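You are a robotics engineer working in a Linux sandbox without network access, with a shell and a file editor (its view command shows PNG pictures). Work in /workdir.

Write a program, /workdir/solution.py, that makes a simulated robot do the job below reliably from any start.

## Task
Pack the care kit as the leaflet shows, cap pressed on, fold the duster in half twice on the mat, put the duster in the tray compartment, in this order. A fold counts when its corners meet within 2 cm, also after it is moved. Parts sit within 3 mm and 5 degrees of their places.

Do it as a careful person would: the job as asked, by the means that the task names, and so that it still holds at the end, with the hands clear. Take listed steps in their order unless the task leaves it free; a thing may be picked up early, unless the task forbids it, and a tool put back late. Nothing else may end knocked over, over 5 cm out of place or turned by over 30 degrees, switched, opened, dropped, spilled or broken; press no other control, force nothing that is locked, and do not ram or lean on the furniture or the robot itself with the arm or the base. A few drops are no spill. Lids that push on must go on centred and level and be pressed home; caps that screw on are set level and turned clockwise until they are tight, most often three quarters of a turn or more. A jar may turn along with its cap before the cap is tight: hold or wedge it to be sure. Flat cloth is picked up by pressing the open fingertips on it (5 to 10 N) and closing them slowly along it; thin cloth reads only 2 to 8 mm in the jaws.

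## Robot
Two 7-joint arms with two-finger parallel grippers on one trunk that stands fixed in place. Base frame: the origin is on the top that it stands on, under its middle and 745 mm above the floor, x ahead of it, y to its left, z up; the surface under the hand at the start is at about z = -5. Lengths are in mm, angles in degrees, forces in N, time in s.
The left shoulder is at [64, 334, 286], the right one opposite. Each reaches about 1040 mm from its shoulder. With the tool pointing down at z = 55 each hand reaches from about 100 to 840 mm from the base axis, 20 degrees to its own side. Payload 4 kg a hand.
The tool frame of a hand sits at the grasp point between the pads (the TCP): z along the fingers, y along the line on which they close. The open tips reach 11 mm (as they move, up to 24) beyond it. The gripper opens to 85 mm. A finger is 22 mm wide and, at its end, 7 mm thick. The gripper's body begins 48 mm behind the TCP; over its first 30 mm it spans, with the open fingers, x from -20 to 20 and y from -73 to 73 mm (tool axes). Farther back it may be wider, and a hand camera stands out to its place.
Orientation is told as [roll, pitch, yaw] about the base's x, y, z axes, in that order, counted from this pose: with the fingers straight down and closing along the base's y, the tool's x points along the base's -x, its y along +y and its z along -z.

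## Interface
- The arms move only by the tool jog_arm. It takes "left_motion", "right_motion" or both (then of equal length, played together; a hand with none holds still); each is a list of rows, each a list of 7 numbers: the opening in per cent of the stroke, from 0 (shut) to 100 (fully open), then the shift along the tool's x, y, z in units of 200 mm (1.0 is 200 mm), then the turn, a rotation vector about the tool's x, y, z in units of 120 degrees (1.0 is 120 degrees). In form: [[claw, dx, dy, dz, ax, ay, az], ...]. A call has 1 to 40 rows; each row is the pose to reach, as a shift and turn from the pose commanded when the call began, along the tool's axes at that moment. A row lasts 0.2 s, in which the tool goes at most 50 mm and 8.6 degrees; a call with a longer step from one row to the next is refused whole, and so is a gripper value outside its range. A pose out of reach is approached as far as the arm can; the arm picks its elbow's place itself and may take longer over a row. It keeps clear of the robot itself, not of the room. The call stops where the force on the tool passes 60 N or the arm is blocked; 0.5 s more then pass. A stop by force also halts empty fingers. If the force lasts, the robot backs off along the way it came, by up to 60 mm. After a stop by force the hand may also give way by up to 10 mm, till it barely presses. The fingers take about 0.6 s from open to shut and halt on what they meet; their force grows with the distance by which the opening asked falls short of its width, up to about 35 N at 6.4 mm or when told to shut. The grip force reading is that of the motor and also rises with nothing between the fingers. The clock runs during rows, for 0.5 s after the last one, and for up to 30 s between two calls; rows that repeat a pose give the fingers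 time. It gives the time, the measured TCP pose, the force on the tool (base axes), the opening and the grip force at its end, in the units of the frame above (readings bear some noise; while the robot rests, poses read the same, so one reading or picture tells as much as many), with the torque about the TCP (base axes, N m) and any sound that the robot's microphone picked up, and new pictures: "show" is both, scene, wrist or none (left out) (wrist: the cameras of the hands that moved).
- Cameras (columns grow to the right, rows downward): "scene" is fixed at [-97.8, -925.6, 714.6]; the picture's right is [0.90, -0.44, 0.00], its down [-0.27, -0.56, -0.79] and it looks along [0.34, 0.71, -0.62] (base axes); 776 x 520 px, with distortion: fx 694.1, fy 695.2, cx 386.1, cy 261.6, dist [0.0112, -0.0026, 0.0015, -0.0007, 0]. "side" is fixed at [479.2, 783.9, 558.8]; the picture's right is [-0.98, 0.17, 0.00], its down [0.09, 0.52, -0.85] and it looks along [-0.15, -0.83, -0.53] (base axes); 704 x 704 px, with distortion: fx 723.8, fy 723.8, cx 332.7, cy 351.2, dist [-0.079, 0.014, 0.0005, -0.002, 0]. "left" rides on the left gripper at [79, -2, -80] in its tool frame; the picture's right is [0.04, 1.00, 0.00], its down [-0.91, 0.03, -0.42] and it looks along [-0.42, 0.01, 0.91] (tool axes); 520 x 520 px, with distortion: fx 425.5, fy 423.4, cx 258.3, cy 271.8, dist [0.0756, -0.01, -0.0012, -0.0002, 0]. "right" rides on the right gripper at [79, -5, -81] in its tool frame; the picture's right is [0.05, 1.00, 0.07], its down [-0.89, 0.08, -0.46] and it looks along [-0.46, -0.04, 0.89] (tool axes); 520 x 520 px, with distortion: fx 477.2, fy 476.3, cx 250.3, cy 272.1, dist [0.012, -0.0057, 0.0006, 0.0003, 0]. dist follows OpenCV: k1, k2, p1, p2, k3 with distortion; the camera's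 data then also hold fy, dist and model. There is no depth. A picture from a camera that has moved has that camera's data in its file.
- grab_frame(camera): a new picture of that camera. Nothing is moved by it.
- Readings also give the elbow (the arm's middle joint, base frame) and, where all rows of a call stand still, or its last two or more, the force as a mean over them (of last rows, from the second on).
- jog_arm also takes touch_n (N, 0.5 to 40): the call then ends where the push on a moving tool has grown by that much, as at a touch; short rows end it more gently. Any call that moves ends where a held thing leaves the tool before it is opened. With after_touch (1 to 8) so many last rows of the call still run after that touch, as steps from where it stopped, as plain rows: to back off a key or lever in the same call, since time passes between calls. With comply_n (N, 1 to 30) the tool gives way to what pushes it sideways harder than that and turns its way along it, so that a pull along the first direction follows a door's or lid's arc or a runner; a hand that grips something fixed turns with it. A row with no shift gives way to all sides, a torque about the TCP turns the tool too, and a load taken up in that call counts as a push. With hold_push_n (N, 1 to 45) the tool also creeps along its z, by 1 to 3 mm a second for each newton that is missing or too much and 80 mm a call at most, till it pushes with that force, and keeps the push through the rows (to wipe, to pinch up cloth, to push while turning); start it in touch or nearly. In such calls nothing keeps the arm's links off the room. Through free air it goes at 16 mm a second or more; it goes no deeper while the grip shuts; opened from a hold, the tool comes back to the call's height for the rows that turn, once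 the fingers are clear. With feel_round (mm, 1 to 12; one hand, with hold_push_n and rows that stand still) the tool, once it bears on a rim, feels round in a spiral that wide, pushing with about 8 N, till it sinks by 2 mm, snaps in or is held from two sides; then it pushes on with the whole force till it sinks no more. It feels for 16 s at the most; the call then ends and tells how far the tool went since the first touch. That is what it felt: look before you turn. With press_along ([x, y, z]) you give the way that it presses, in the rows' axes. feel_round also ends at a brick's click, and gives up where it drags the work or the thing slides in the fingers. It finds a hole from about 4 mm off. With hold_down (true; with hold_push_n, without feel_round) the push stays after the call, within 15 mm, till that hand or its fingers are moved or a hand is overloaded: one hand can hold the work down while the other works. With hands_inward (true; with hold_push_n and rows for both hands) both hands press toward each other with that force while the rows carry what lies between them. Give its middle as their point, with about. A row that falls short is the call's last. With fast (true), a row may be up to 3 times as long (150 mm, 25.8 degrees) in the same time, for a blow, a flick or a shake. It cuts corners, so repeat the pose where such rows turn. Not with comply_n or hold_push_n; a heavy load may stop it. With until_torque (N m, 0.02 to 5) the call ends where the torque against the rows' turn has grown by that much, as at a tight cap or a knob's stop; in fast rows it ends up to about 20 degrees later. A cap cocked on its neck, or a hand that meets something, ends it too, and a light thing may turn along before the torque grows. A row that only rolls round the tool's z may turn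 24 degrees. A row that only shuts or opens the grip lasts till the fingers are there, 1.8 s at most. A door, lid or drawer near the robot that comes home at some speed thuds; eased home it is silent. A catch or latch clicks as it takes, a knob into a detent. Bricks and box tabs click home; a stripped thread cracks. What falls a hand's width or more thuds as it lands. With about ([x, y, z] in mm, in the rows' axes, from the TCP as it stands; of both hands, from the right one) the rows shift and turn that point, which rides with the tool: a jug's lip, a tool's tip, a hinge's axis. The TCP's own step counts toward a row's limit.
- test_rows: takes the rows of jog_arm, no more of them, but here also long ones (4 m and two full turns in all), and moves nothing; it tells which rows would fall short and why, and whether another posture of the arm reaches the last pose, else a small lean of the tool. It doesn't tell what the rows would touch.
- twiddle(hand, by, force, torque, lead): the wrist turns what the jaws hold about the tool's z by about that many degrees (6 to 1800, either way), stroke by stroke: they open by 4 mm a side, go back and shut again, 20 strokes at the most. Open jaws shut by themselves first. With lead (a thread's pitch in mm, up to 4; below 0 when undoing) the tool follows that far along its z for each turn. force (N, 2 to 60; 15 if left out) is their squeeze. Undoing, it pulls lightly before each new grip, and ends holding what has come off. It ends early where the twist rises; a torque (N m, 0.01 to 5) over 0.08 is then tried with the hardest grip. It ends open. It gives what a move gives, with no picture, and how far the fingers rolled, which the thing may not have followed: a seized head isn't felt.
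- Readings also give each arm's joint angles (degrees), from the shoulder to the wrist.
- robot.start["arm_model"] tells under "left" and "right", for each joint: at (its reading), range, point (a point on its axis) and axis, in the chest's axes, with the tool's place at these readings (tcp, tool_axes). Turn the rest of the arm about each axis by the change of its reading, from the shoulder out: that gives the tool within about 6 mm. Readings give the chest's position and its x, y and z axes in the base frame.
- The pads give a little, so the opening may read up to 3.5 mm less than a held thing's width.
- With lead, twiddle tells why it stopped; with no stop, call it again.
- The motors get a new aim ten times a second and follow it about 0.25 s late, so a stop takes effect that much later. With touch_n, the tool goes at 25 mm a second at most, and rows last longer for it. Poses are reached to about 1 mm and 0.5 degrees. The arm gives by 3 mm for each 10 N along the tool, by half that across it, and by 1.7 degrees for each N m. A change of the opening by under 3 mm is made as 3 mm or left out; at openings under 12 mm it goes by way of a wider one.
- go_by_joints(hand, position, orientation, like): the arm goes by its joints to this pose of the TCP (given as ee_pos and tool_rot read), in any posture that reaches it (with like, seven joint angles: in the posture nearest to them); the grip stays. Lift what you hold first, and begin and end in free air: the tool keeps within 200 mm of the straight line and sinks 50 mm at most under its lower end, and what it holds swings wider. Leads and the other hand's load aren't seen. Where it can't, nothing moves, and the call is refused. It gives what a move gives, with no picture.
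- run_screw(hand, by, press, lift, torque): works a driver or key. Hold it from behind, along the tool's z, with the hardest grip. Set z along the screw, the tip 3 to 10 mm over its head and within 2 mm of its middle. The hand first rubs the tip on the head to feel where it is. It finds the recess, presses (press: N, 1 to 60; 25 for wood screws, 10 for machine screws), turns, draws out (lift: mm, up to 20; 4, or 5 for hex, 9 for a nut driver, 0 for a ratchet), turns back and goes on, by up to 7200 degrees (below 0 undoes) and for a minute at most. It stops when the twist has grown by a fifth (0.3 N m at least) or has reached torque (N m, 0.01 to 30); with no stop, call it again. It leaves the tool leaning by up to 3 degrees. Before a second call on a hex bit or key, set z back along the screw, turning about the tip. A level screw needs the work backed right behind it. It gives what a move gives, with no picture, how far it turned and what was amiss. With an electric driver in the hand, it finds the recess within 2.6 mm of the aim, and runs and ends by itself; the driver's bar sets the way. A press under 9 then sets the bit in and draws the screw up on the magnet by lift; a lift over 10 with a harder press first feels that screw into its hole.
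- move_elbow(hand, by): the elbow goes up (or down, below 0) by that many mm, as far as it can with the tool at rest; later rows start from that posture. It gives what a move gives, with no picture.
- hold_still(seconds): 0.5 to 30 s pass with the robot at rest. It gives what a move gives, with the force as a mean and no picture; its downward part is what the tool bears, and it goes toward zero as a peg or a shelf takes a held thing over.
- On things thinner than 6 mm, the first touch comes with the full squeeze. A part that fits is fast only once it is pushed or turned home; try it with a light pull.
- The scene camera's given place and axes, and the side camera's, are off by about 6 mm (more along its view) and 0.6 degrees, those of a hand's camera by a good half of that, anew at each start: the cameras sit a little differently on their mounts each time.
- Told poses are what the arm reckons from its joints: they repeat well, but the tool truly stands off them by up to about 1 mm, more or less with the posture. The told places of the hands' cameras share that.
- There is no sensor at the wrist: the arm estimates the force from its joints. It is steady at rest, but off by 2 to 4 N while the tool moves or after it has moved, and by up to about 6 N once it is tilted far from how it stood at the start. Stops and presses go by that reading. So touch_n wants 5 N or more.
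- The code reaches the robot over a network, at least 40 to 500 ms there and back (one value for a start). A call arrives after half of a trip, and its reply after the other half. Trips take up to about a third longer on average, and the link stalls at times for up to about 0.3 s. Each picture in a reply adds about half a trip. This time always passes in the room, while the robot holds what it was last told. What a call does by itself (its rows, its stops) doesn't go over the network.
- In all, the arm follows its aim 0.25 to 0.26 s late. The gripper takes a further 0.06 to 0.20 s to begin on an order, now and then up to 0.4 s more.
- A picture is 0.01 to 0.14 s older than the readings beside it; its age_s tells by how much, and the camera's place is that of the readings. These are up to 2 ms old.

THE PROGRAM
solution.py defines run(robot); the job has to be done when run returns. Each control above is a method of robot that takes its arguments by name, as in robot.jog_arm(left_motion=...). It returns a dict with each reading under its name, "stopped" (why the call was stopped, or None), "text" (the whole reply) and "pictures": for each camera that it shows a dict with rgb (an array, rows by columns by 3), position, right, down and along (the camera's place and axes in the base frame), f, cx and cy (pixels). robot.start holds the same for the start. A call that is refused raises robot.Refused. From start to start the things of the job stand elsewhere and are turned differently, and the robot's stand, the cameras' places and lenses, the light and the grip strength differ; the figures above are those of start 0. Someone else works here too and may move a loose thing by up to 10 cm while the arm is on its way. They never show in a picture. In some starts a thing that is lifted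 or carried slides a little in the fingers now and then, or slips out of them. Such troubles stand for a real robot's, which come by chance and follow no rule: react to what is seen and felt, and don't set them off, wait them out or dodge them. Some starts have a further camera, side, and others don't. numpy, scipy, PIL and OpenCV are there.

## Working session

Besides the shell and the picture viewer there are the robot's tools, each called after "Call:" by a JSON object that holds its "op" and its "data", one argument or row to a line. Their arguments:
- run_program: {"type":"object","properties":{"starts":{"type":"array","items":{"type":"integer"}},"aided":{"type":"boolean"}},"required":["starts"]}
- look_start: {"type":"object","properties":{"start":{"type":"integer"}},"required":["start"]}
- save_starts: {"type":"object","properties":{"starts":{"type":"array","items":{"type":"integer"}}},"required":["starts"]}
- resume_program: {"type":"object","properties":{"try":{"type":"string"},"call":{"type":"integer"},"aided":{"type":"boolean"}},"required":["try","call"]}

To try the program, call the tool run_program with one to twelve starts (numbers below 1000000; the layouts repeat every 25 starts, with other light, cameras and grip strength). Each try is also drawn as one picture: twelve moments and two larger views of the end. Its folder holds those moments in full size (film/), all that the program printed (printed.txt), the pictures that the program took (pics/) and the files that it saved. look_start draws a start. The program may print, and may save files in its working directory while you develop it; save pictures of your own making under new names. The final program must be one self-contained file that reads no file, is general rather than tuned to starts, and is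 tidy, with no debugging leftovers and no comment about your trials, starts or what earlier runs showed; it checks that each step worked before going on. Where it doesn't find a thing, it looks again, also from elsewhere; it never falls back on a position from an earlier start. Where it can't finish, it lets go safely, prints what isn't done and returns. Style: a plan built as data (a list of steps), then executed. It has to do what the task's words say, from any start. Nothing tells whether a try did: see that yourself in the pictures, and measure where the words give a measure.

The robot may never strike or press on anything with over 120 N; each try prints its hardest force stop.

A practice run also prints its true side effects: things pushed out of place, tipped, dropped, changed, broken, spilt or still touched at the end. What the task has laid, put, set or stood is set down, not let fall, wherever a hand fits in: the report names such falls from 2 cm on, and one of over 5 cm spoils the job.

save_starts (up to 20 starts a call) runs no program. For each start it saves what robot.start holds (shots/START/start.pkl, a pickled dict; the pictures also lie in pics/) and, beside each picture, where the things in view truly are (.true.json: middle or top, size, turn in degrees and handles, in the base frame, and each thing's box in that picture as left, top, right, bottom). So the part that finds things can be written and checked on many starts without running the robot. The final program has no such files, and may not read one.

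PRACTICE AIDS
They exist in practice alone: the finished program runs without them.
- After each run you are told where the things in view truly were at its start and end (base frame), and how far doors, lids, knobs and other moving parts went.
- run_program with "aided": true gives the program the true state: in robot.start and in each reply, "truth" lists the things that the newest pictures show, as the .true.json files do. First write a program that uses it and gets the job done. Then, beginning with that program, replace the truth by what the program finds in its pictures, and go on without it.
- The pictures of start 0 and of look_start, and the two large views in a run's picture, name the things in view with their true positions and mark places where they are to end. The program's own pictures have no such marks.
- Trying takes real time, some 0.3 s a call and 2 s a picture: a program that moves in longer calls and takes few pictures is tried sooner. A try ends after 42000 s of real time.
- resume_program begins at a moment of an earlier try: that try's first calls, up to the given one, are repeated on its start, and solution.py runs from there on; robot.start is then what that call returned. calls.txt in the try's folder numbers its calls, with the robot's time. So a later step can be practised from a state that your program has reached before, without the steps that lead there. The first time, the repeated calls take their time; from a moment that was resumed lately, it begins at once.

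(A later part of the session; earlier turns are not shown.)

View /workdir/v/m.png

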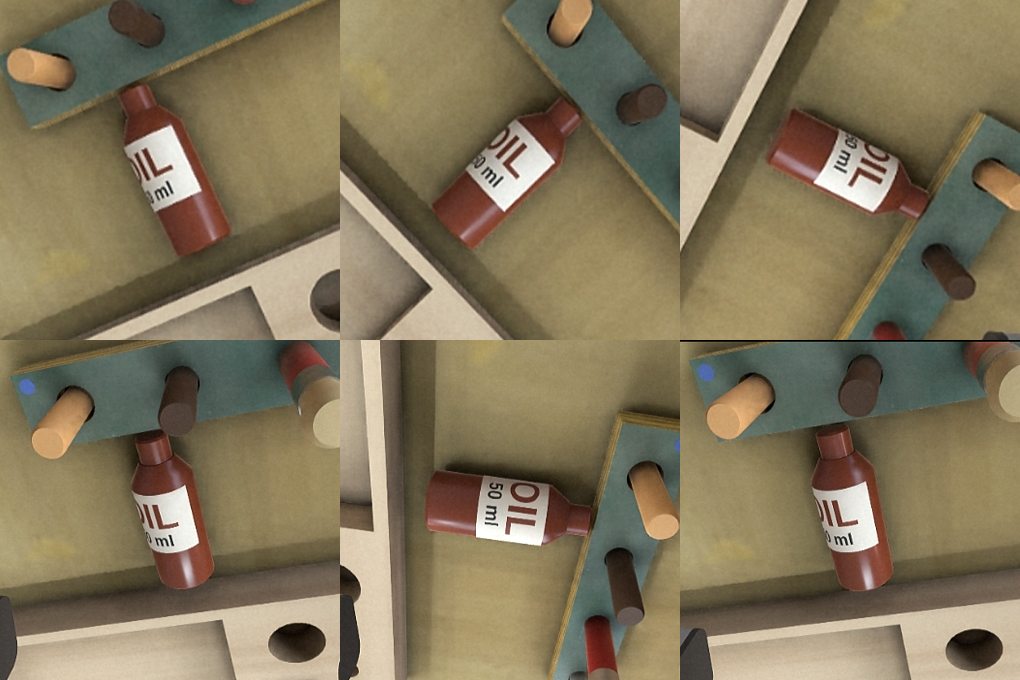

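```bash
cd /workdir && wc -l src/*.py && cat src/a_base.py src/b_arm.py
```

```text
  146 src/a_base.py
  266 src/b_arm.py
  308 src/c_see.py
  136 src/d_things.py
  275 src/e_bench.py
  414 src/f_pack.py
  137 src/g_cloth.py
  192 src/h_fold.py
   63 src/z_plan.py
 1937 total
"""Pack the care kit, fold the duster twice on the mat and lay it in the tray's compartment.

Lengths are in mm, angles in degrees and forces in N. The frames of the tray and of the mat have
x pointing away from the robot, y to its left and z up.
"""
from contextlib import suppress
from dataclasses import dataclass, replace
from functools import cached_property, lru_cache
from itertools import islice, permutations, product

import cv2
import numpy as np
from scipy.optimize import linear_sum_assignment
from scipy.spatial.transform import Rotation

X, Y, Z = np.eye(3)
FINGERS_DOWN = np.diag([-1.0, 1.0, -1.0])


class Trouble(Exception):
    """A step did not work out."""


class Refusal(Trouble):
    """The robot refused a call, and nothing moved."""


# ---------------------------------------------------------------------------------------------
# Geometry
# ---------------------------------------------------------------------------------------------

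def norm(vector):
    return np.linalg.norm(vector, axis=-1)


def unit(vector):
    return vector / np.maximum(norm(vector), 1e-9)[..., None]


def level(vector):
    return vector * [1, 1, 0]


def bearing(vector):
    return np.degrees(np.arctan2(vector[1], vector[0]))


def wrap(angle, period=360):
    return (angle + period / 2) % period - period / 2


def sin(angle):
    return np.sin(np.radians(angle))


def cos(angle):
    return np.cos(np.radians(angle))


def spin(rotation_vector):
    return cv2.Rodrigues(np.radians(np.asarray(rotation_vector, float)))[0]


def spin_of(axes):
    return Rotation.from_matrix(axes).as_rotvec(degrees=True)


def hand_axes(yaw, pitch=0.0):
    """Tool axes with the fingers down, tipped about their closing line (camera up if above 0)."""
    return spin(yaw * Z) @ spin(pitch * Y) @ FINGERS_DOWN


@dataclass(frozen=True)
class Pose:
    """A frame: its origin and, as columns, its axes."""
    at: np.ndarray
    axes: np.ndarray

    def __matmul__(self, other):
        return Pose(self.out(other.at), self.axes @ other.axes)

    def __add__(self, shift):
        return Pose(self.at + shift, self.axes)

    def out(self, points):
        return np.asarray(points, float) @ self.axes.T + self.at

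    def into(self, points):
        return (points - self.at) @ self.axes

    def inverse(self):
        return Pose(-self.at @ self.axes, self.axes.T)

    def turned(self, rotation_vector):
        return Pose(self.at, spin(rotation_vector) @ self.axes)

    def toward(self, other, share):
        return Pose(self.at + share * (other.at - self.at),
                    self.axes @ spin(share * spin_of(self.axes.T @ other.axes)))

    @property
    def yaw(self):
        return bearing(self.axes[:, 0])


def upright(at, yaw=0.0):
    return Pose(np.asarray(at, float), spin(yaw * Z))


@dataclass(frozen=True)
class Block:
    """A box that the hands keep clear of; its edges along z are rounded."""
    pose: Pose
    low: tuple
    high: tuple
    rounding: float = 0.0

    @cached_property
    def top(self):
        return self.pose.out(list(product(*zip(self.low, self.high))))[:, 2].max()

    def distance(self, points):
        local = self.pose.into(points)
        beyond = np.maximum(self.low - local, local - self.high)
        across = beyond[..., :2] + self.rounding
        side = norm(np.maximum(across, 0)) + np.minimum(across.max(-1), 0) - self.rounding
        end = beyond[..., 2]
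        return np.hypot(np.maximum(side, 0), np.maximum(end, 0)) + np.minimum(np.maximum(side, end), 0)


def pillar(at, radius, bottom, top):
    return Block(upright(level(at)), (-radius, -radius, bottom), (radius, radius, top), radius)


def box_skin(low, high, spacing):
    """Points on the faces of a box."""
    ticks = [np.linspace(a, b, int(np.ceil((b - a) / spacing)) + 1) for a, b in zip(low, high)]
    grid = np.stack(np.meshgrid(*ticks), -1).reshape(-1, 3)
    return grid[(np.isclose(grid, low) | np.isclose(grid, high)).any(1)]


def ring(radius, height, count):
    angles = (np.arange(count) + 0.5) * 360 / count
    return np.c_[radius * cos(angles), radius * sin(angles), np.full(count, height)]


# ---------------------------------------------------------------------------------------------
# The arms
# ---------------------------------------------------------------------------------------------

STROKE = 85.0
PAD_HALF_WIDTH, TIP_THICKNESS = 11.0, 7.5
LINK_RADIUS = 46.0


def tip_reach(gap):
    """How far the fingertips stand beyond the TCP; they swing on a linkage."""
    return np.sqrt(57.1 ** 2 - (gap / 2 - 5) ** 2) - 32.6


def finger_boxes(gap):
    """Pad, back and knuckle of both fingers, each as its low and high corner in the tool frame."""
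    inner, tip = gap / 2, tip_reach(gap)
    boxes = [((-11, inner, tip - 40), (11, inner + TIP_THICKNESS, tip)),
             ((-11, inner + 7, tip - 40), (11, inner + 14, tip - 6)),
             ((-16, inner, tip - 70), (16, inner + 31, tip - 39))]
    return boxes + [((a[0], -b[1], a[2]), (b[0], -a[1], b[2])) for a, b in boxes]


@lru_cache(None)
def hand_skin(gap):
    """Points on the fingers, linkage, palm, counterweight, cameras and wrist, in the tool frame."""
    linkage = 64 + gap / 8
    boxes = [((-10, -linkage, -90), (10, linkage, -50)), ((-20, -42, -100), (20, 42, -48)),
             ((-55, -16, -119), (-30, 16, -82)), ((63, -13, -115), (97, 13, -83)),
             ((35, -46, -165), (80, 46, -142))]
    return np.vstack([box_skin(*box, 8) for box in finger_boxes(gap)]
                     + [box_skin(*box, 16) for box in boxes]
                     + [ring(39 if z > -260 else 55, z, 14) for z in range(-100, -350, -20)])


class Arm:
    """One arm: its readings, and its kinematics with the elbow straight above the reach."""

    def __init__(self, body, name):
        self.body, self.name = body, name
        model = body.reply["arm_model"][name]
        points = np.array(model["point"]) + body.reply["chest position"]
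        self.shoulder = level(points[0]) + points[1, 2] * Z
        self.upper, self.fore = norm(points[3] - points[1]), norm(points[5] - points[3])
        self.hand = norm(np.subtract(model["tcp"], model["point"][5]))
        self.sense = np.sign(model["axis"][0][2])
        self.limits = np.array(model["range"])
        self.aim = self.pose
        self.aim_gap = min(self.gap, STROKE)
        self.load = np.empty((0, 3))
        self.camera_error = upright(np.zeros(3))
        self.mount = self.pose.inverse() @ self.look().camera

    def reading(self, key):
        return np.array(self.body.reply[f"{self.name}_{key}"], float)

    @property
    def pose(self):
        turn = Rotation.from_euler("xyz", self.reading("tool_rot"), degrees=True)
        return Pose(self.reading("ee_pos"), turn.as_matrix() @ FINGERS_DOWN)

    @property
    def gap(self):
        return float(self.reading("finger_gap"))

    @property
    def holds_something(self):
        return self.aim_gap == 0 and self.gap > 0.7

    def joints_for(self, pose):
        wrist = pose.at - self.hand * pose.axes[:, 2] - self.shoulder
        stretch = (wrist @ wrist - self.upper ** 2 - self.fore ** 2) / (2 * self.upper * self.fore)
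        elbow = np.degrees(np.arccos(np.clip(stretch, -1, 1)))
        lift = bearing([wrist[2], norm(wrist[:2])]) - bearing(
            [self.upper + self.fore * cos(elbow), self.fore * sin(elbow)])
        rest = (spin(bearing(wrist) * Z) @ spin((lift + elbow) * Y)).T @ pose.axes * [-1, -1, 1]
        twist = wrap(bearing(rest[:, 2]), 180)
        rest = spin(-twist * Z) @ rest
        bend, roll = bearing([rest[2, 2], rest[0, 2]]), bearing([rest[1, 1], rest[1, 0]])
        return np.array([self.sense * bearing(wrist), lift, 0, elbow,
                         -self.sense * twist, bend, -self.sense * roll])

    def pose_for(self, joints):
        twists = joints[::2] * self.sense * [1, -1, -1, -1]
        at, axes = self.shoulder, np.eye(3)
        for twist, bend, length in zip(twists, joints[1::2], (self.upper, self.fore, self.hand)):
            axes = axes @ spin(twist * Z) @ spin(bend * Y)
            at = at + length * axes[:, 2]
        return Pose(at, axes @ spin(twists[3] * Z) * [-1, -1, 1])

    def links(self, joints):
        """Points along the middle of the upper arm and the forearm."""
        upper, fore = (spin(self.sense * joints[0] * Z) @ spin(bend * Y) @ Z for bend in np.cumsum(joints[[1, 3]]))
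        shares = np.linspace(0, 1, 10)[1:, None]
        return self.shoulder + np.vstack([shares * self.upper * upper, self.upper * upper + shares * self.fore * fore])

    def slack(self, pose):
        """Degrees left to the nearest joint limit; a nearly straight elbow counts as one."""
        joints = self.joints_for(pose)
        return min((joints - self.limits[:, 0]).min(), (self.limits[:, 1] - joints).min(),
                   (joints[3] - 14) / 2)

    def move(self, *waypoints, **options):
        return self.body.move({self: waypoints}, **options)

    def set_gap(self, gap, rows=2):
        self.move((self.aim, gap), rows=rows, dwell=1)

    def settle(self, pose):
        """Go to a pose nearby and take out what the joints' friction leaves over."""
        for _ in range(4):
            self.aim = self.pose
            self.move(pose, step=20, dwell=1)
            self.check()
            if norm(self.pose.at - pose.at) < 0.3:
                break

    def swing(self, pose):
        """Go to a pose by the joints, in the planned posture."""
        angles = Rotation.from_matrix(pose.axes @ FINGERS_DOWN).as_euler("xyz", degrees=True)
        reply = self.body.call("go_by_joints", hand=self.name, position=pose.at.tolist(),
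                               orientation=angles.tolist(), like=self.joints_for(pose).tolist())
        self.aim = self.pose if reply["stopped"] else pose
        self.check()

    def check(self):
        if self.body.reply["stopped"]:
            raise Trouble(f"the {self.name} arm was stopped: {self.body.reply['stopped']}")

    def clearance(self, poses, blocks, gap=None, load=None):
        """The least distance from the hand and its load, at these poses, to the blocks."""
        skin = np.vstack([hand_skin(round(self.aim_gap if gap is None else gap)),
                          self.load if load is None else load])
        points = np.vstack([pose.out(skin) for pose in poses])
        coarse = points[::12]
        near = [block for block in blocks if block.distance(coarse).min() < 90]
        return min([block.distance(points).min() for block in near], default=50.0)

    def raised(self, pose, height, radius, straight):
        """The pose moved up to a height and out from the arm's column, where it is short of them."""
        outward = level(pose.at - self.shoulder)
        return Pose(pose.at + max(0, height - pose.at[2]) * Z + max(0, radius - norm(outward)) * unit(outward),
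                    hand_axes(bearing(pose.axes[:, 1]) - 90) if straight else pose.axes)

    def sweep(self, start, end):
        """The tool's poses while the joints go evenly from one set of angles to another."""
        count = int(np.abs((end - start) * [3, 3, 2, 3, 1, 2, 0.8]).max() / 6) + 3
        return [self.pose_for(joints) for joints in np.linspace(start, end, count)]

    def detours(self, start, goal):
        """Chains of poses to go by, the plainest first: above both ends, swung round, or with the arm drawn in."""
        floor = min(start.at[2], goal.at[2])
        for straight, rise, radius in product((False, True), (0, 40, 80, 130, 200, 280), (0, 180, 320)):
            yield [self.raised(pose, floor + rise, radius, straight) for pose in (start, goal)]
        for rise in (0, 80, 160):
            first, last = (self.raised(pose, floor + rise, 0, False) for pose in (start, goal))
            for a, b in permutations(map(self.joints_for, (first, last))):
                yield [first, self.pose_for(np.r_[a[0], b[1:]]), last]
        for share, rise, elbow in product((0.3, 0.6, 1), (0, 50, 100), (110, 80)):
            ends = [pose + rise * Z for pose in (start, goal)]
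            drawn = [self.pose_for(joints + share * np.r_[0, -joints[1], 0, elbow - joints[3], 0, 0, 0])
                     for joints in map(self.joints_for, ends)]
            yield [ends[0], *drawn, ends[1]]
            yield [ends[0], drawn[0], *(self.raised(pose, 0, 0, True) for pose in drawn), drawn[1], ends[1]]

    def route(self, goal, blocks):
        """The plainest chain of joint moves to the goal that stays clear of the blocks."""
        start, here = self.pose, self.reading("joint angles")
        wanted = min(20, self.clearance([start, goal], blocks) - 2)
        best, widest = None, min(3, wanted)
        for vias in self.detours(start, goal):
            route = [via for via in vias if min(norm(via.at - start.at), norm(via.at - goal.at)) > 5] + [goal]
            if any(self.slack(via) < 0 for via in route[:-1]):
                continue
            stops = [here] + [self.joints_for(pose) for pose in route]
            room = self.clearance([pose for a, b in zip(stops, stops[1:]) for pose in self.sweep(a, b)], blocks)
            if room >= wanted:
                return route
            if room > widest:
                best, widest = route, room
        if best is None:
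            raise Trouble(f"the {self.name} arm has no clear way")
        return best

    def glide(self, pose):
        """Go to a pose slowly, in rows along the way that the joints would take. Tells whether it got there."""
        arrived = self.move(*self.sweep(self.joints_for(self.aim), self.joints_for(pose))[1:], step=22)
        self.check()
        return arrived

    def travel(self, goal, blocks):
        """Go to a pose by a clear way; a load is carried slowly."""
        for pose in self.route(goal, blocks):
            try:
                if not (len(self.load) and self.glide(pose)):
                    self.swing(pose)
            except Refusal:
                if not self.glide(pose):
                    raise

    def look(self):
        return View(self, self.body.robot.grab_frame(camera=self.name)["pictures"][self.name])

    def blocks(self):
        """Its hand, cameras and links, for the other arm to keep clear of."""
        return [Block(self.pose, (-45, -75, -330), (45, 75, -45), 30), Block(self.pose, (-16, -60, -45), (16, 60, 25)),
                Block(self.pose, (-55, -46, -165), (97, 46, -83)),
                *(pillar(point, LINK_RADIUS, point[2] - LINK_RADIUS, point[2] + LINK_RADIUS)
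                  for point in self.links(self.joints_for(self.pose))[1::2])]


class Body:
    """The robot: both arms, their cameras and the latest readings."""

    def __init__(self, robot):
        self.robot, self.reply = robot, robot.start
        self.left, self.right = Arm(self, "left"), Arm(self, "right")

    def call(self, control, **arguments):
        try:
            self.reply = getattr(self.robot, control)(**arguments)
        except self.robot.Refused as refusal:
            raise Refusal(f"{control} was refused: {refusal}") from None
        return self.reply

    def move(self, paths, step=40.0, rows=1, dwell=0, **options):
        """Lead hands together along straight lines through waypoints: poses or (pose, gap) pairs.

        Each leg takes at least so many rows, of at most one step each. Tells whether all were run.
        """
        tracks = {arm: [(arm.aim, arm.aim_gap)] for arm in paths}
        for ends in zip(*paths.values()):
            legs = [(track, *track[-1], *(end if isinstance(end, tuple) else (end, track[-1][1])))
                    for track, end in zip(tracks.values(), ends)]
            count = int(np.ceil(max(max(rows, norm(b.at - a.at) / step, norm(spin_of(a.axes.T @ b.axes)) / 8)
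                                    for _, a, _, b, _ in legs)))
            for track, a, gap_a, b, gap_b in legs:
                track += [(a.toward(b, share), gap_a + share * (gap_b - gap_a))
                          for share in np.arange(1, count + 1) / count]
        tracks = {arm: track[1:] + track[-1:] * dwell for arm, track in tracks.items()}
        for first in range(0, max(map(len, tracks.values())), 40):
            motions = {}
            for arm, track in tracks.items():
                batch, back = track[first:first + 40], arm.aim.inverse()
                motions[f"{arm.name}_motion"] = [
                    np.r_[np.clip(100 * gap / STROKE, 0, 100), (back @ pose).at / 200,
                          spin_of((back @ pose).axes) / 120].tolist() for pose, gap in batch]
                arm.aim, arm.aim_gap = batch[-1]
            reply = self.call("jog_arm", **motions, **options)
            cut_short = bool(reply["stopped"]) or "out of reach" in reply["text"]
            if cut_short or "hold_push_n" in options:
                for arm in paths:
                    arm.aim = arm.pose
            if cut_short:
                return False
        return True

    def blocks(self, table):
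        """The robot's own columns, foot plates, shoulders and middle post."""
        blocks = [pillar(np.zeros(3), 47, table, 400), Block(upright(np.zeros(3)), (-80, -25, 60), (80, 25, 135))]
        for arm in (self.left, self.right):
            blocks += [pillar(arm.shoulder, 48, table, 330), pillar(arm.shoulder, 75, 190, 335),
                       Block(upright(level(arm.shoulder)), (-56, -56, table), (56, 56, 1))]
        return blocks
```

```bash
cd /workdir && cat src/e_bench.py
```

```text
# ---------------------------------------------------------------------------------------------
# Finding things
# ---------------------------------------------------------------------------------------------

NOMINAL_TABLE = -5.0
LIKELY = 0.42
WIDE = (14, 9, 6, 4, 3)
OVERVIEW = ((-20, 430), (20, 430), (56, 530))
SWEEP = ((95, 170), (30, 170), (15, 400), (8, 630), (-22, 630), (-20, 400),
         (-30, 170), (-55, 400), (-52, 630), (-90, 400), (-90, 170))


class Bench:
    """What is known of the work on the table, and the ways to look at it."""

    def __init__(self, robot):
        self.body = Body(robot)
        self.left, self.right = self.body.left, self.body.right
        self.tray = self.mat = self.rack = self.leaflet = self.cloth = self.cloth_tone = None
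        self.places, self.last_near, self.packed = {}, {}, []
        self.searching, self.tray_moved = True, False
        self.overlap = 0    # how far the folded duster's upper half lies beyond the lower one

    @property
    def table(self):
        return NOMINAL_TABLE if self.tray is None else self.tray.at[2] - TRAY_HEIGHT

    def ground(self):
        """The table and the low things on which a part can rest."""
        blocks = [Block(upright(self.table * Z), (-2e3, -2e3, -500), (2e3, 2e3, 0))]
        for pose, (x, y) in ((self.mat, MAT_HALF), (self.rack, RACK_HALF)):
            blocks += [] if pose is None else [Block(pose, (-x, -y, -40), (x, y, 0))]
        if self.tray is not None:
            (x, y), (length, width) = TRAY_HALF, COMPARTMENT_HALF
            near, far = COMPARTMENT_MIDDLE[0] - length, COMPARTMENT_MIDDLE[0] + length
            blocks += [Block(self.tray, (x0, y0, -40), (x1, y1, top)) for x0, y0, x1, y1, top in (
                (-x, -y, near, y, 0), (far, -y, x, y, 0), (-x, -y, x, -width, 0), (-x, width, x, y, 0),
                (-x, -y, x, y, -COMPARTMENT_DEPTH))]
        return blocks

    def floor_at(self, point):
        """The height of the ground under a point."""
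        tops = [(block, block.pose.at[2] + block.high[2]) for block in self.ground()]
        return max(top for block, top in tops if block.distance(level(point) + (top - 1) * Z) < 0)

    def parts(self, *without):
        places = self.places | {part: self.tray @ part.seat for part in self.packed}
        return [part.block(pose) for part, pose in places.items() if part not in without]

    def room(self):
        """The robot's trunk, the leaning leaflet and all that is behind it."""
        blocks = self.body.blocks(self.table)
        if self.leaflet is not None:
            blocks += [Block(self.leaflet, (LEAFLET_DEPTH, -2e3, -500), (2e3, 2e3, 2e3))]
            blocks += [Block(self.leaflet, (LEAFLET_RISE[0] * step / 8, -LEAFLET_HALF, -40),
                             (LEAFLET_DEPTH, LEAFLET_HALF, LEAFLET_RISE[2] * (step + 1) / 8)) for step in range(8)]
        return blocks

    def blocks(self, arm, *without):
        """All that an arm has to keep clear of. While a part is missing, it may stand anywhere."""
        other = self.left if arm is self.right else self.right
        unknown = [Block(upright(self.table * Z), (-2e3, -2e3, 0), (2e3, 2e3, 95))] if self.searching else []
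        return self.ground() + self.parts(*without) + self.room() + other.blocks() + unknown

    def look_at(self, arm, target, distance, turn=0.0, pitch=20.0, part=None):
        """Take a picture of a point from as near to the wanted distance, turn and pitch as is safe."""
        blocks, screens = self.blocks(arm), self.parts(part) + self.room()
        changes = product((0, -40, 50, 110, 200), (0, -20, 20, -45, 45), (0, -10, 10, -20, 20, -32, 32))
        for farther, aside, tip in sorted(changes, key=lambda change: norm(np.divide(change, (60, 30, 12)))):
            axes = hand_axes(bearing(target - arm.shoulder) + 180 + turn + aside, pitch + tip)
            pose = Pose(target - axes @ arm.mount.out((distance + farther) * (Z - 0.08 * Y)), axes)
            if arm.slack(pose) < 3 or arm.clearance([pose], blocks) < 22:
                continue
            sight = np.linspace(target, (pose @ arm.mount).at, 40)
            if part is None or all(block.distance(sight).min() > 3 for block in screens):
                arm.travel(pose, blocks)
                arm.move(pose)
                return [arm.look()]
        return []

    def look_around(self, spots, distance, offset):
        """Pictures of spots on the table, each given by its bearing and distance from the right arm."""
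        foot = level(self.right.shoulder) + self.table * Z
        return [view for azimuth, radius in spots for view in self.look_at(
            self.right, foot + spin((azimuth + offset) * Z) @ X * radius, distance, pitch=min(25, radius / 14))]

    def find_tray(self, views):
        rests = [upright((self.table + TRAY_HEIGHT) * Z, yaw) for yaw in range(0, 360, 3)]
        guesses = seek(TRAY, rests, views, 400 * X, 620, 3)[:4]
        give = (10, 10, 10 if self.tray is None else 0, 0, 0, 3)
        self.tray = confirmed("tray", best_fit(TRAY, guesses, views, give, reaches=(10, 6, 4)), 0.5)
        self.tray_moved = False

    def calibrate(self, arm, views=()):
        """Look at the tray from all round, and correct by it where the camera sits on the hand."""
        views = list(views)
        for distance, turn, pitch in ((360, 0, 10), (260, -80, 5), (260, 0, -15), (260, 80, 5)):
            views += self.look_at(arm, self.tray.out(-85 * X), distance, turn, pitch)
        self.tray = fit(TRAY, self.tray, views, (10, 10, 10, 0, 0, 3), self.parts(), (14, 10, 6, 3, 2),
                        camera_give=(3, 3, 3, 0.4, 0.4, 0.4))
        if support(TRAY, self.tray, views, self.parts()) < 0.6:
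            arm.camera_error = upright(np.zeros(3))
            raise Trouble("the tray does not look right from near by")

    def find_mat(self, views):
        rests = [upright((self.table + MAT_HEIGHT) * Z, self.tray.yaw + turn) for turn in range(-44, 45, 2)]
        guesses = seek(MAT, rests, views, self.tray.at, 620, 3)[:4]
        self.mat = confirmed("mat", best_fit(MAT, guesses, views, (10, 10, 0, 0, 0, 3), reaches=(10, 6, 4)), 0.7)

    def find_leaflet(self, views):
        guesses = [guess for guess in seek(LEAFLET, [upright(self.table * Z, self.mat.yaw)], views, self.mat.at, 700, 3)
                   if 0 < self.mat.into(guess.at)[0] - MAT_HALF[0] < 120]
        self.leaflet = confirmed("leaflet", best_fit(LEAFLET, guesses[:1], views, (10, 10, 0, 0, 0, 1)), 0.5)

    def find_rack(self, views):
        rests = [upright((self.table + RACK_HEIGHT) * Z, yaw) for yaw in range(0, 180, 3)]
        taken = self.ground()[1:] + self.room()
        guesses = (guess for guess in seek(RACK, rests, views, self.right.shoulder + 300 * X, 520, 2.5)[:200]
                   if all(block.distance(guess.out(RACK.points) - 16 * Z).min() > 3 for block in taken)
                   and tone_miss(RACK_TONE, guess.out(0.75 * RACK.points), views) < 0.9)
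        self.rack = confirmed("rack", best_fit(RACK, islice(guesses, 3), views, (10, 10, 0, 0, 0, 3)), 0.4)

    def rack_holes(self):
        return [self.rack @ upright([hole, 0, -RACK_DEPTH]) for hole in RACK_HOLES]

    def read_rack(self):
        """See which part stands in which hole of the rack."""
        across = wrap(self.rack.yaw + 90 - bearing(self.rack.at - self.right.shoulder), 180)
        views = [view for turn in (across, across - np.copysign(150, across))
                 for view in self.look_at(self.right, self.rack.at + 20 * Z, 310, turn, 0)]
        self.rack = fit(RACK, self.rack, views, (3, 3, 0, 0, 0, 2), reaches=(5, 3))
        table = [[self.judge(part, [hole], views, (1.5, 1.5, 0.5, 0, 0, 0))[0] for hole in self.rack_holes()]
                 for part in RACKED]
        order = linear_sum_assignment([[score for _, score in row] for row in table], maximize=True)[1]
        for part, row, hole in zip(RACKED, table, order):
            if row[hole][1] > LIKELY / 2:
                self.places[part] = row[hole][0]

    def is_free(self, point, *without):
        return all(block.distance(point) > 4 for block in self.parts(*without) + self.room())

    def screens(self, part):
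        """What may hide a part."""
        return self.ground() + self.parts(part, BOTTLE if part is CAP else part) + self.body.blocks(self.table)

    def judge(self, part, guesses, views, give=None, reaches=(6, 4, 3)):
        """Fit guesses at a part's pose and score them by outline and colour, the best attested first.

        With no give named, the part only slides and turns on level ground.
        """
        screens, scored = self.screens(part), []
        for guess in guesses:
            up = abs(guess.axes[2])
            pose = fit(part.shape, guess, views, give or np.r_[5 - 4.8 * up, 8 * up], screens, reaches)
            found = hits(part.shape, pose, views, screens)
            score = found.sum() / max(len(found), 30) + part.faint - 0.3 * part.tone_miss(pose, views) ** 2
            if abs(pose.axes[2, 2]) < 0.8:    # not in a hole, so no part of it can be below ground
                score -= max(np.mean(block.distance(pose.out(part.skin)) < -3) for block in self.ground())
            scored.append((score * len(found) ** 0.4, pose, score))
        return [each[1:] for each in sorted(scored, key=lambda each: -each[0])]

    def tipped(self, part, poses, angle, views):
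        """Scored poses of a part that is tipped by about this angle out of the given ones."""
        guesses = [guess for pose in poses for guess in part.propped(pose, angle)]
        return self.judge(part, guesses, views, (4, 4, 4, 9, 9, 9), WIDE)

    def slots(self, part):
        """The poses that a part has if it stands in one of the holes that take it."""
        holes = [self.tray @ other.seat for other in (RACKED if part in RACKED else [part])]
        holes += self.rack_holes() if part in RACKED else []
        return [hole + rise * Z for hole in holes for rise in range(0, part.depth, 4)
                if part is CAP or self.is_free(hole.out(part.middle), part)]

    def sightings(self, part, views, middle, span, fallen, hints=()):
        """Where the views may show a part, with scores, best first."""
        guesses = list(hints)
        for floor in self.table + np.array([0, RACK_HEIGHT, TRAY_HEIGHT] if fallen else [0]):
            poses = seek(part.shape, part.rests(floor, fallen), views, middle, span)[:400]
            rises = ((pose, self.floor_at(pose.out(part.middle)) - floor) for pose in poses
                     if self.is_free(pose.out(part.middle), part) and part.tone_miss(pose, views) < 1.3)
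            guesses += islice((pose + rise * Z for pose, rise in rises if abs(rise) < 7), 8)
        guesses += [pose for pose in self.slots(part) if fallen and norm(level(pose.at - middle)) < span]
        scored = distinct(part, self.judge(part, guesses, views, reaches=WIDE))
        for count, angle in ((3, 18), (1, 10)) if fallen else ():
            poses = [pose for pose, _ in scored[:count]]
            scored += [(pose, score - 0.1) for pose, score in self.tipped(part, poses, angle, views)]
            scored = distinct(part, sorted(scored, key=lambda each: -each[1]))
        return scored

    def confirm(self, part, guess, fallen):
        """Look from two sides whether a part is about at this pose, and if so note just how it lies."""
        views = [view for turn in (-55, 55)
                 for view in self.look_at(self.right, guess.out(part.middle), 250, turn, -5, part)]
        if not views:
            return False
        middle = guess.out(part.middle)
        hints = [rest + level(middle) for rest in part.rests(self.floor_at(middle), fallen, coarse=True)]
        pose, score = self.sightings(part, views, middle, 70, fallen, hints)[0]
        if score > LIKELY:
            self.places[part] = pose
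        return score > LIKELY

    def lose(self, part, near):
        """Note that a part has to be looked for again, first round this place."""
        self.places.pop(part, None)
        self.last_near[part] = level(near) + self.table * Z

    def search(self, part):
        """Look for a part that may have fallen or been moved: first near by, then all over the table."""
        self.searching = True
        self.right.move((self.right.raised(self.right.aim, self.table + 140, 0, False), self.right.aim_gap))
        self.right.set_gap(STROKE)
        for views, middle, span in self.surveys(self.last_near.get(part)):
            for guess, score in self.sightings(part, views, middle, span, True)[:3]:
                if score > LIKELY / 3 and self.confirm(part, guess, True):
                    self.searching = False
                    return
        raise Trouble(f"the {part.name} was not found")

    def surveys(self, near):
        """Sets of pictures, taken as they are asked for, each with the middle and span of what it covers."""
        if near is not None:
            yield [view for turn in (-70, 0, 70) for view in self.look_at(self.right, near, 420, turn, 14)], near, 230
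        for offset in (0, 17):
            yield self.look_around(SWEEP + OVERVIEW[-1:], 440, offset), self.right.shoulder + 300 * X, 620


def distinct(part, scored):
    """The scored poses of a part, less those that lie close to an earlier one."""
    middles = [pose.out(part.middle) for pose, _ in scored]
    return [each for index, each in enumerate(scored) if all(norm(middles[index] - other) > 20 for other in middles[:index])]


def confirmed(name, scored, least):
    """The best of the scored poses, if it scores well enough."""
    if not scored or scored[0][1] < least:
        raise Trouble(f"the {name} was not found")
    return scored[0][0]


def find_furniture(bench, attempt):
    """Find the tray, the mat and the leaflet."""
    park(bench, bench.left)
    views = bench.look_around(OVERVIEW, 600, (0, -18, 14)[attempt % 3])
    bench.find_tray(views)
    bench.calibrate(bench.right, views)
    bench.find_mat(views)
    bench.find_leaflet(views)


def find_parts(bench, attempt):
    """Find the rack and all the parts of the kit."""
    bench.rack, bench.places = None, {}
    views = bench.look_around(SWEEP, 440, (0, 17, -12)[attempt % 3])
    bench.find_rack(views)
    bench.read_rack()
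    for part in LOOSE + RACKED:
        if part not in bench.places:
            sightings = bench.sightings(part, views, bench.right.shoulder + 300 * X, 520, False)
            if not any(score > LIKELY / 2 and bench.confirm(part, guess, False) for guess, score in sightings[:2]):
                bench.search(part)
                bench.searching = True
    bench.searching = False


def park(bench, arm):
    """Put a hand out of the way, high up by its own shoulder: on the outer side once that is known to be free."""
    blocks = bench.blocks(arm)
    for azimuth in np.sign(arm.shoulder[1]) * np.array([-20] if bench.leaflet is None else [70, 110, 30, -20]):
        pose = Pose(arm.shoulder + spin(azimuth * Z) @ X * 150 + 165 * Z, hand_axes(azimuth + 180))
        if arm.clearance([pose], blocks) > 45:
            break
    arm.travel(pose, blocks)
```

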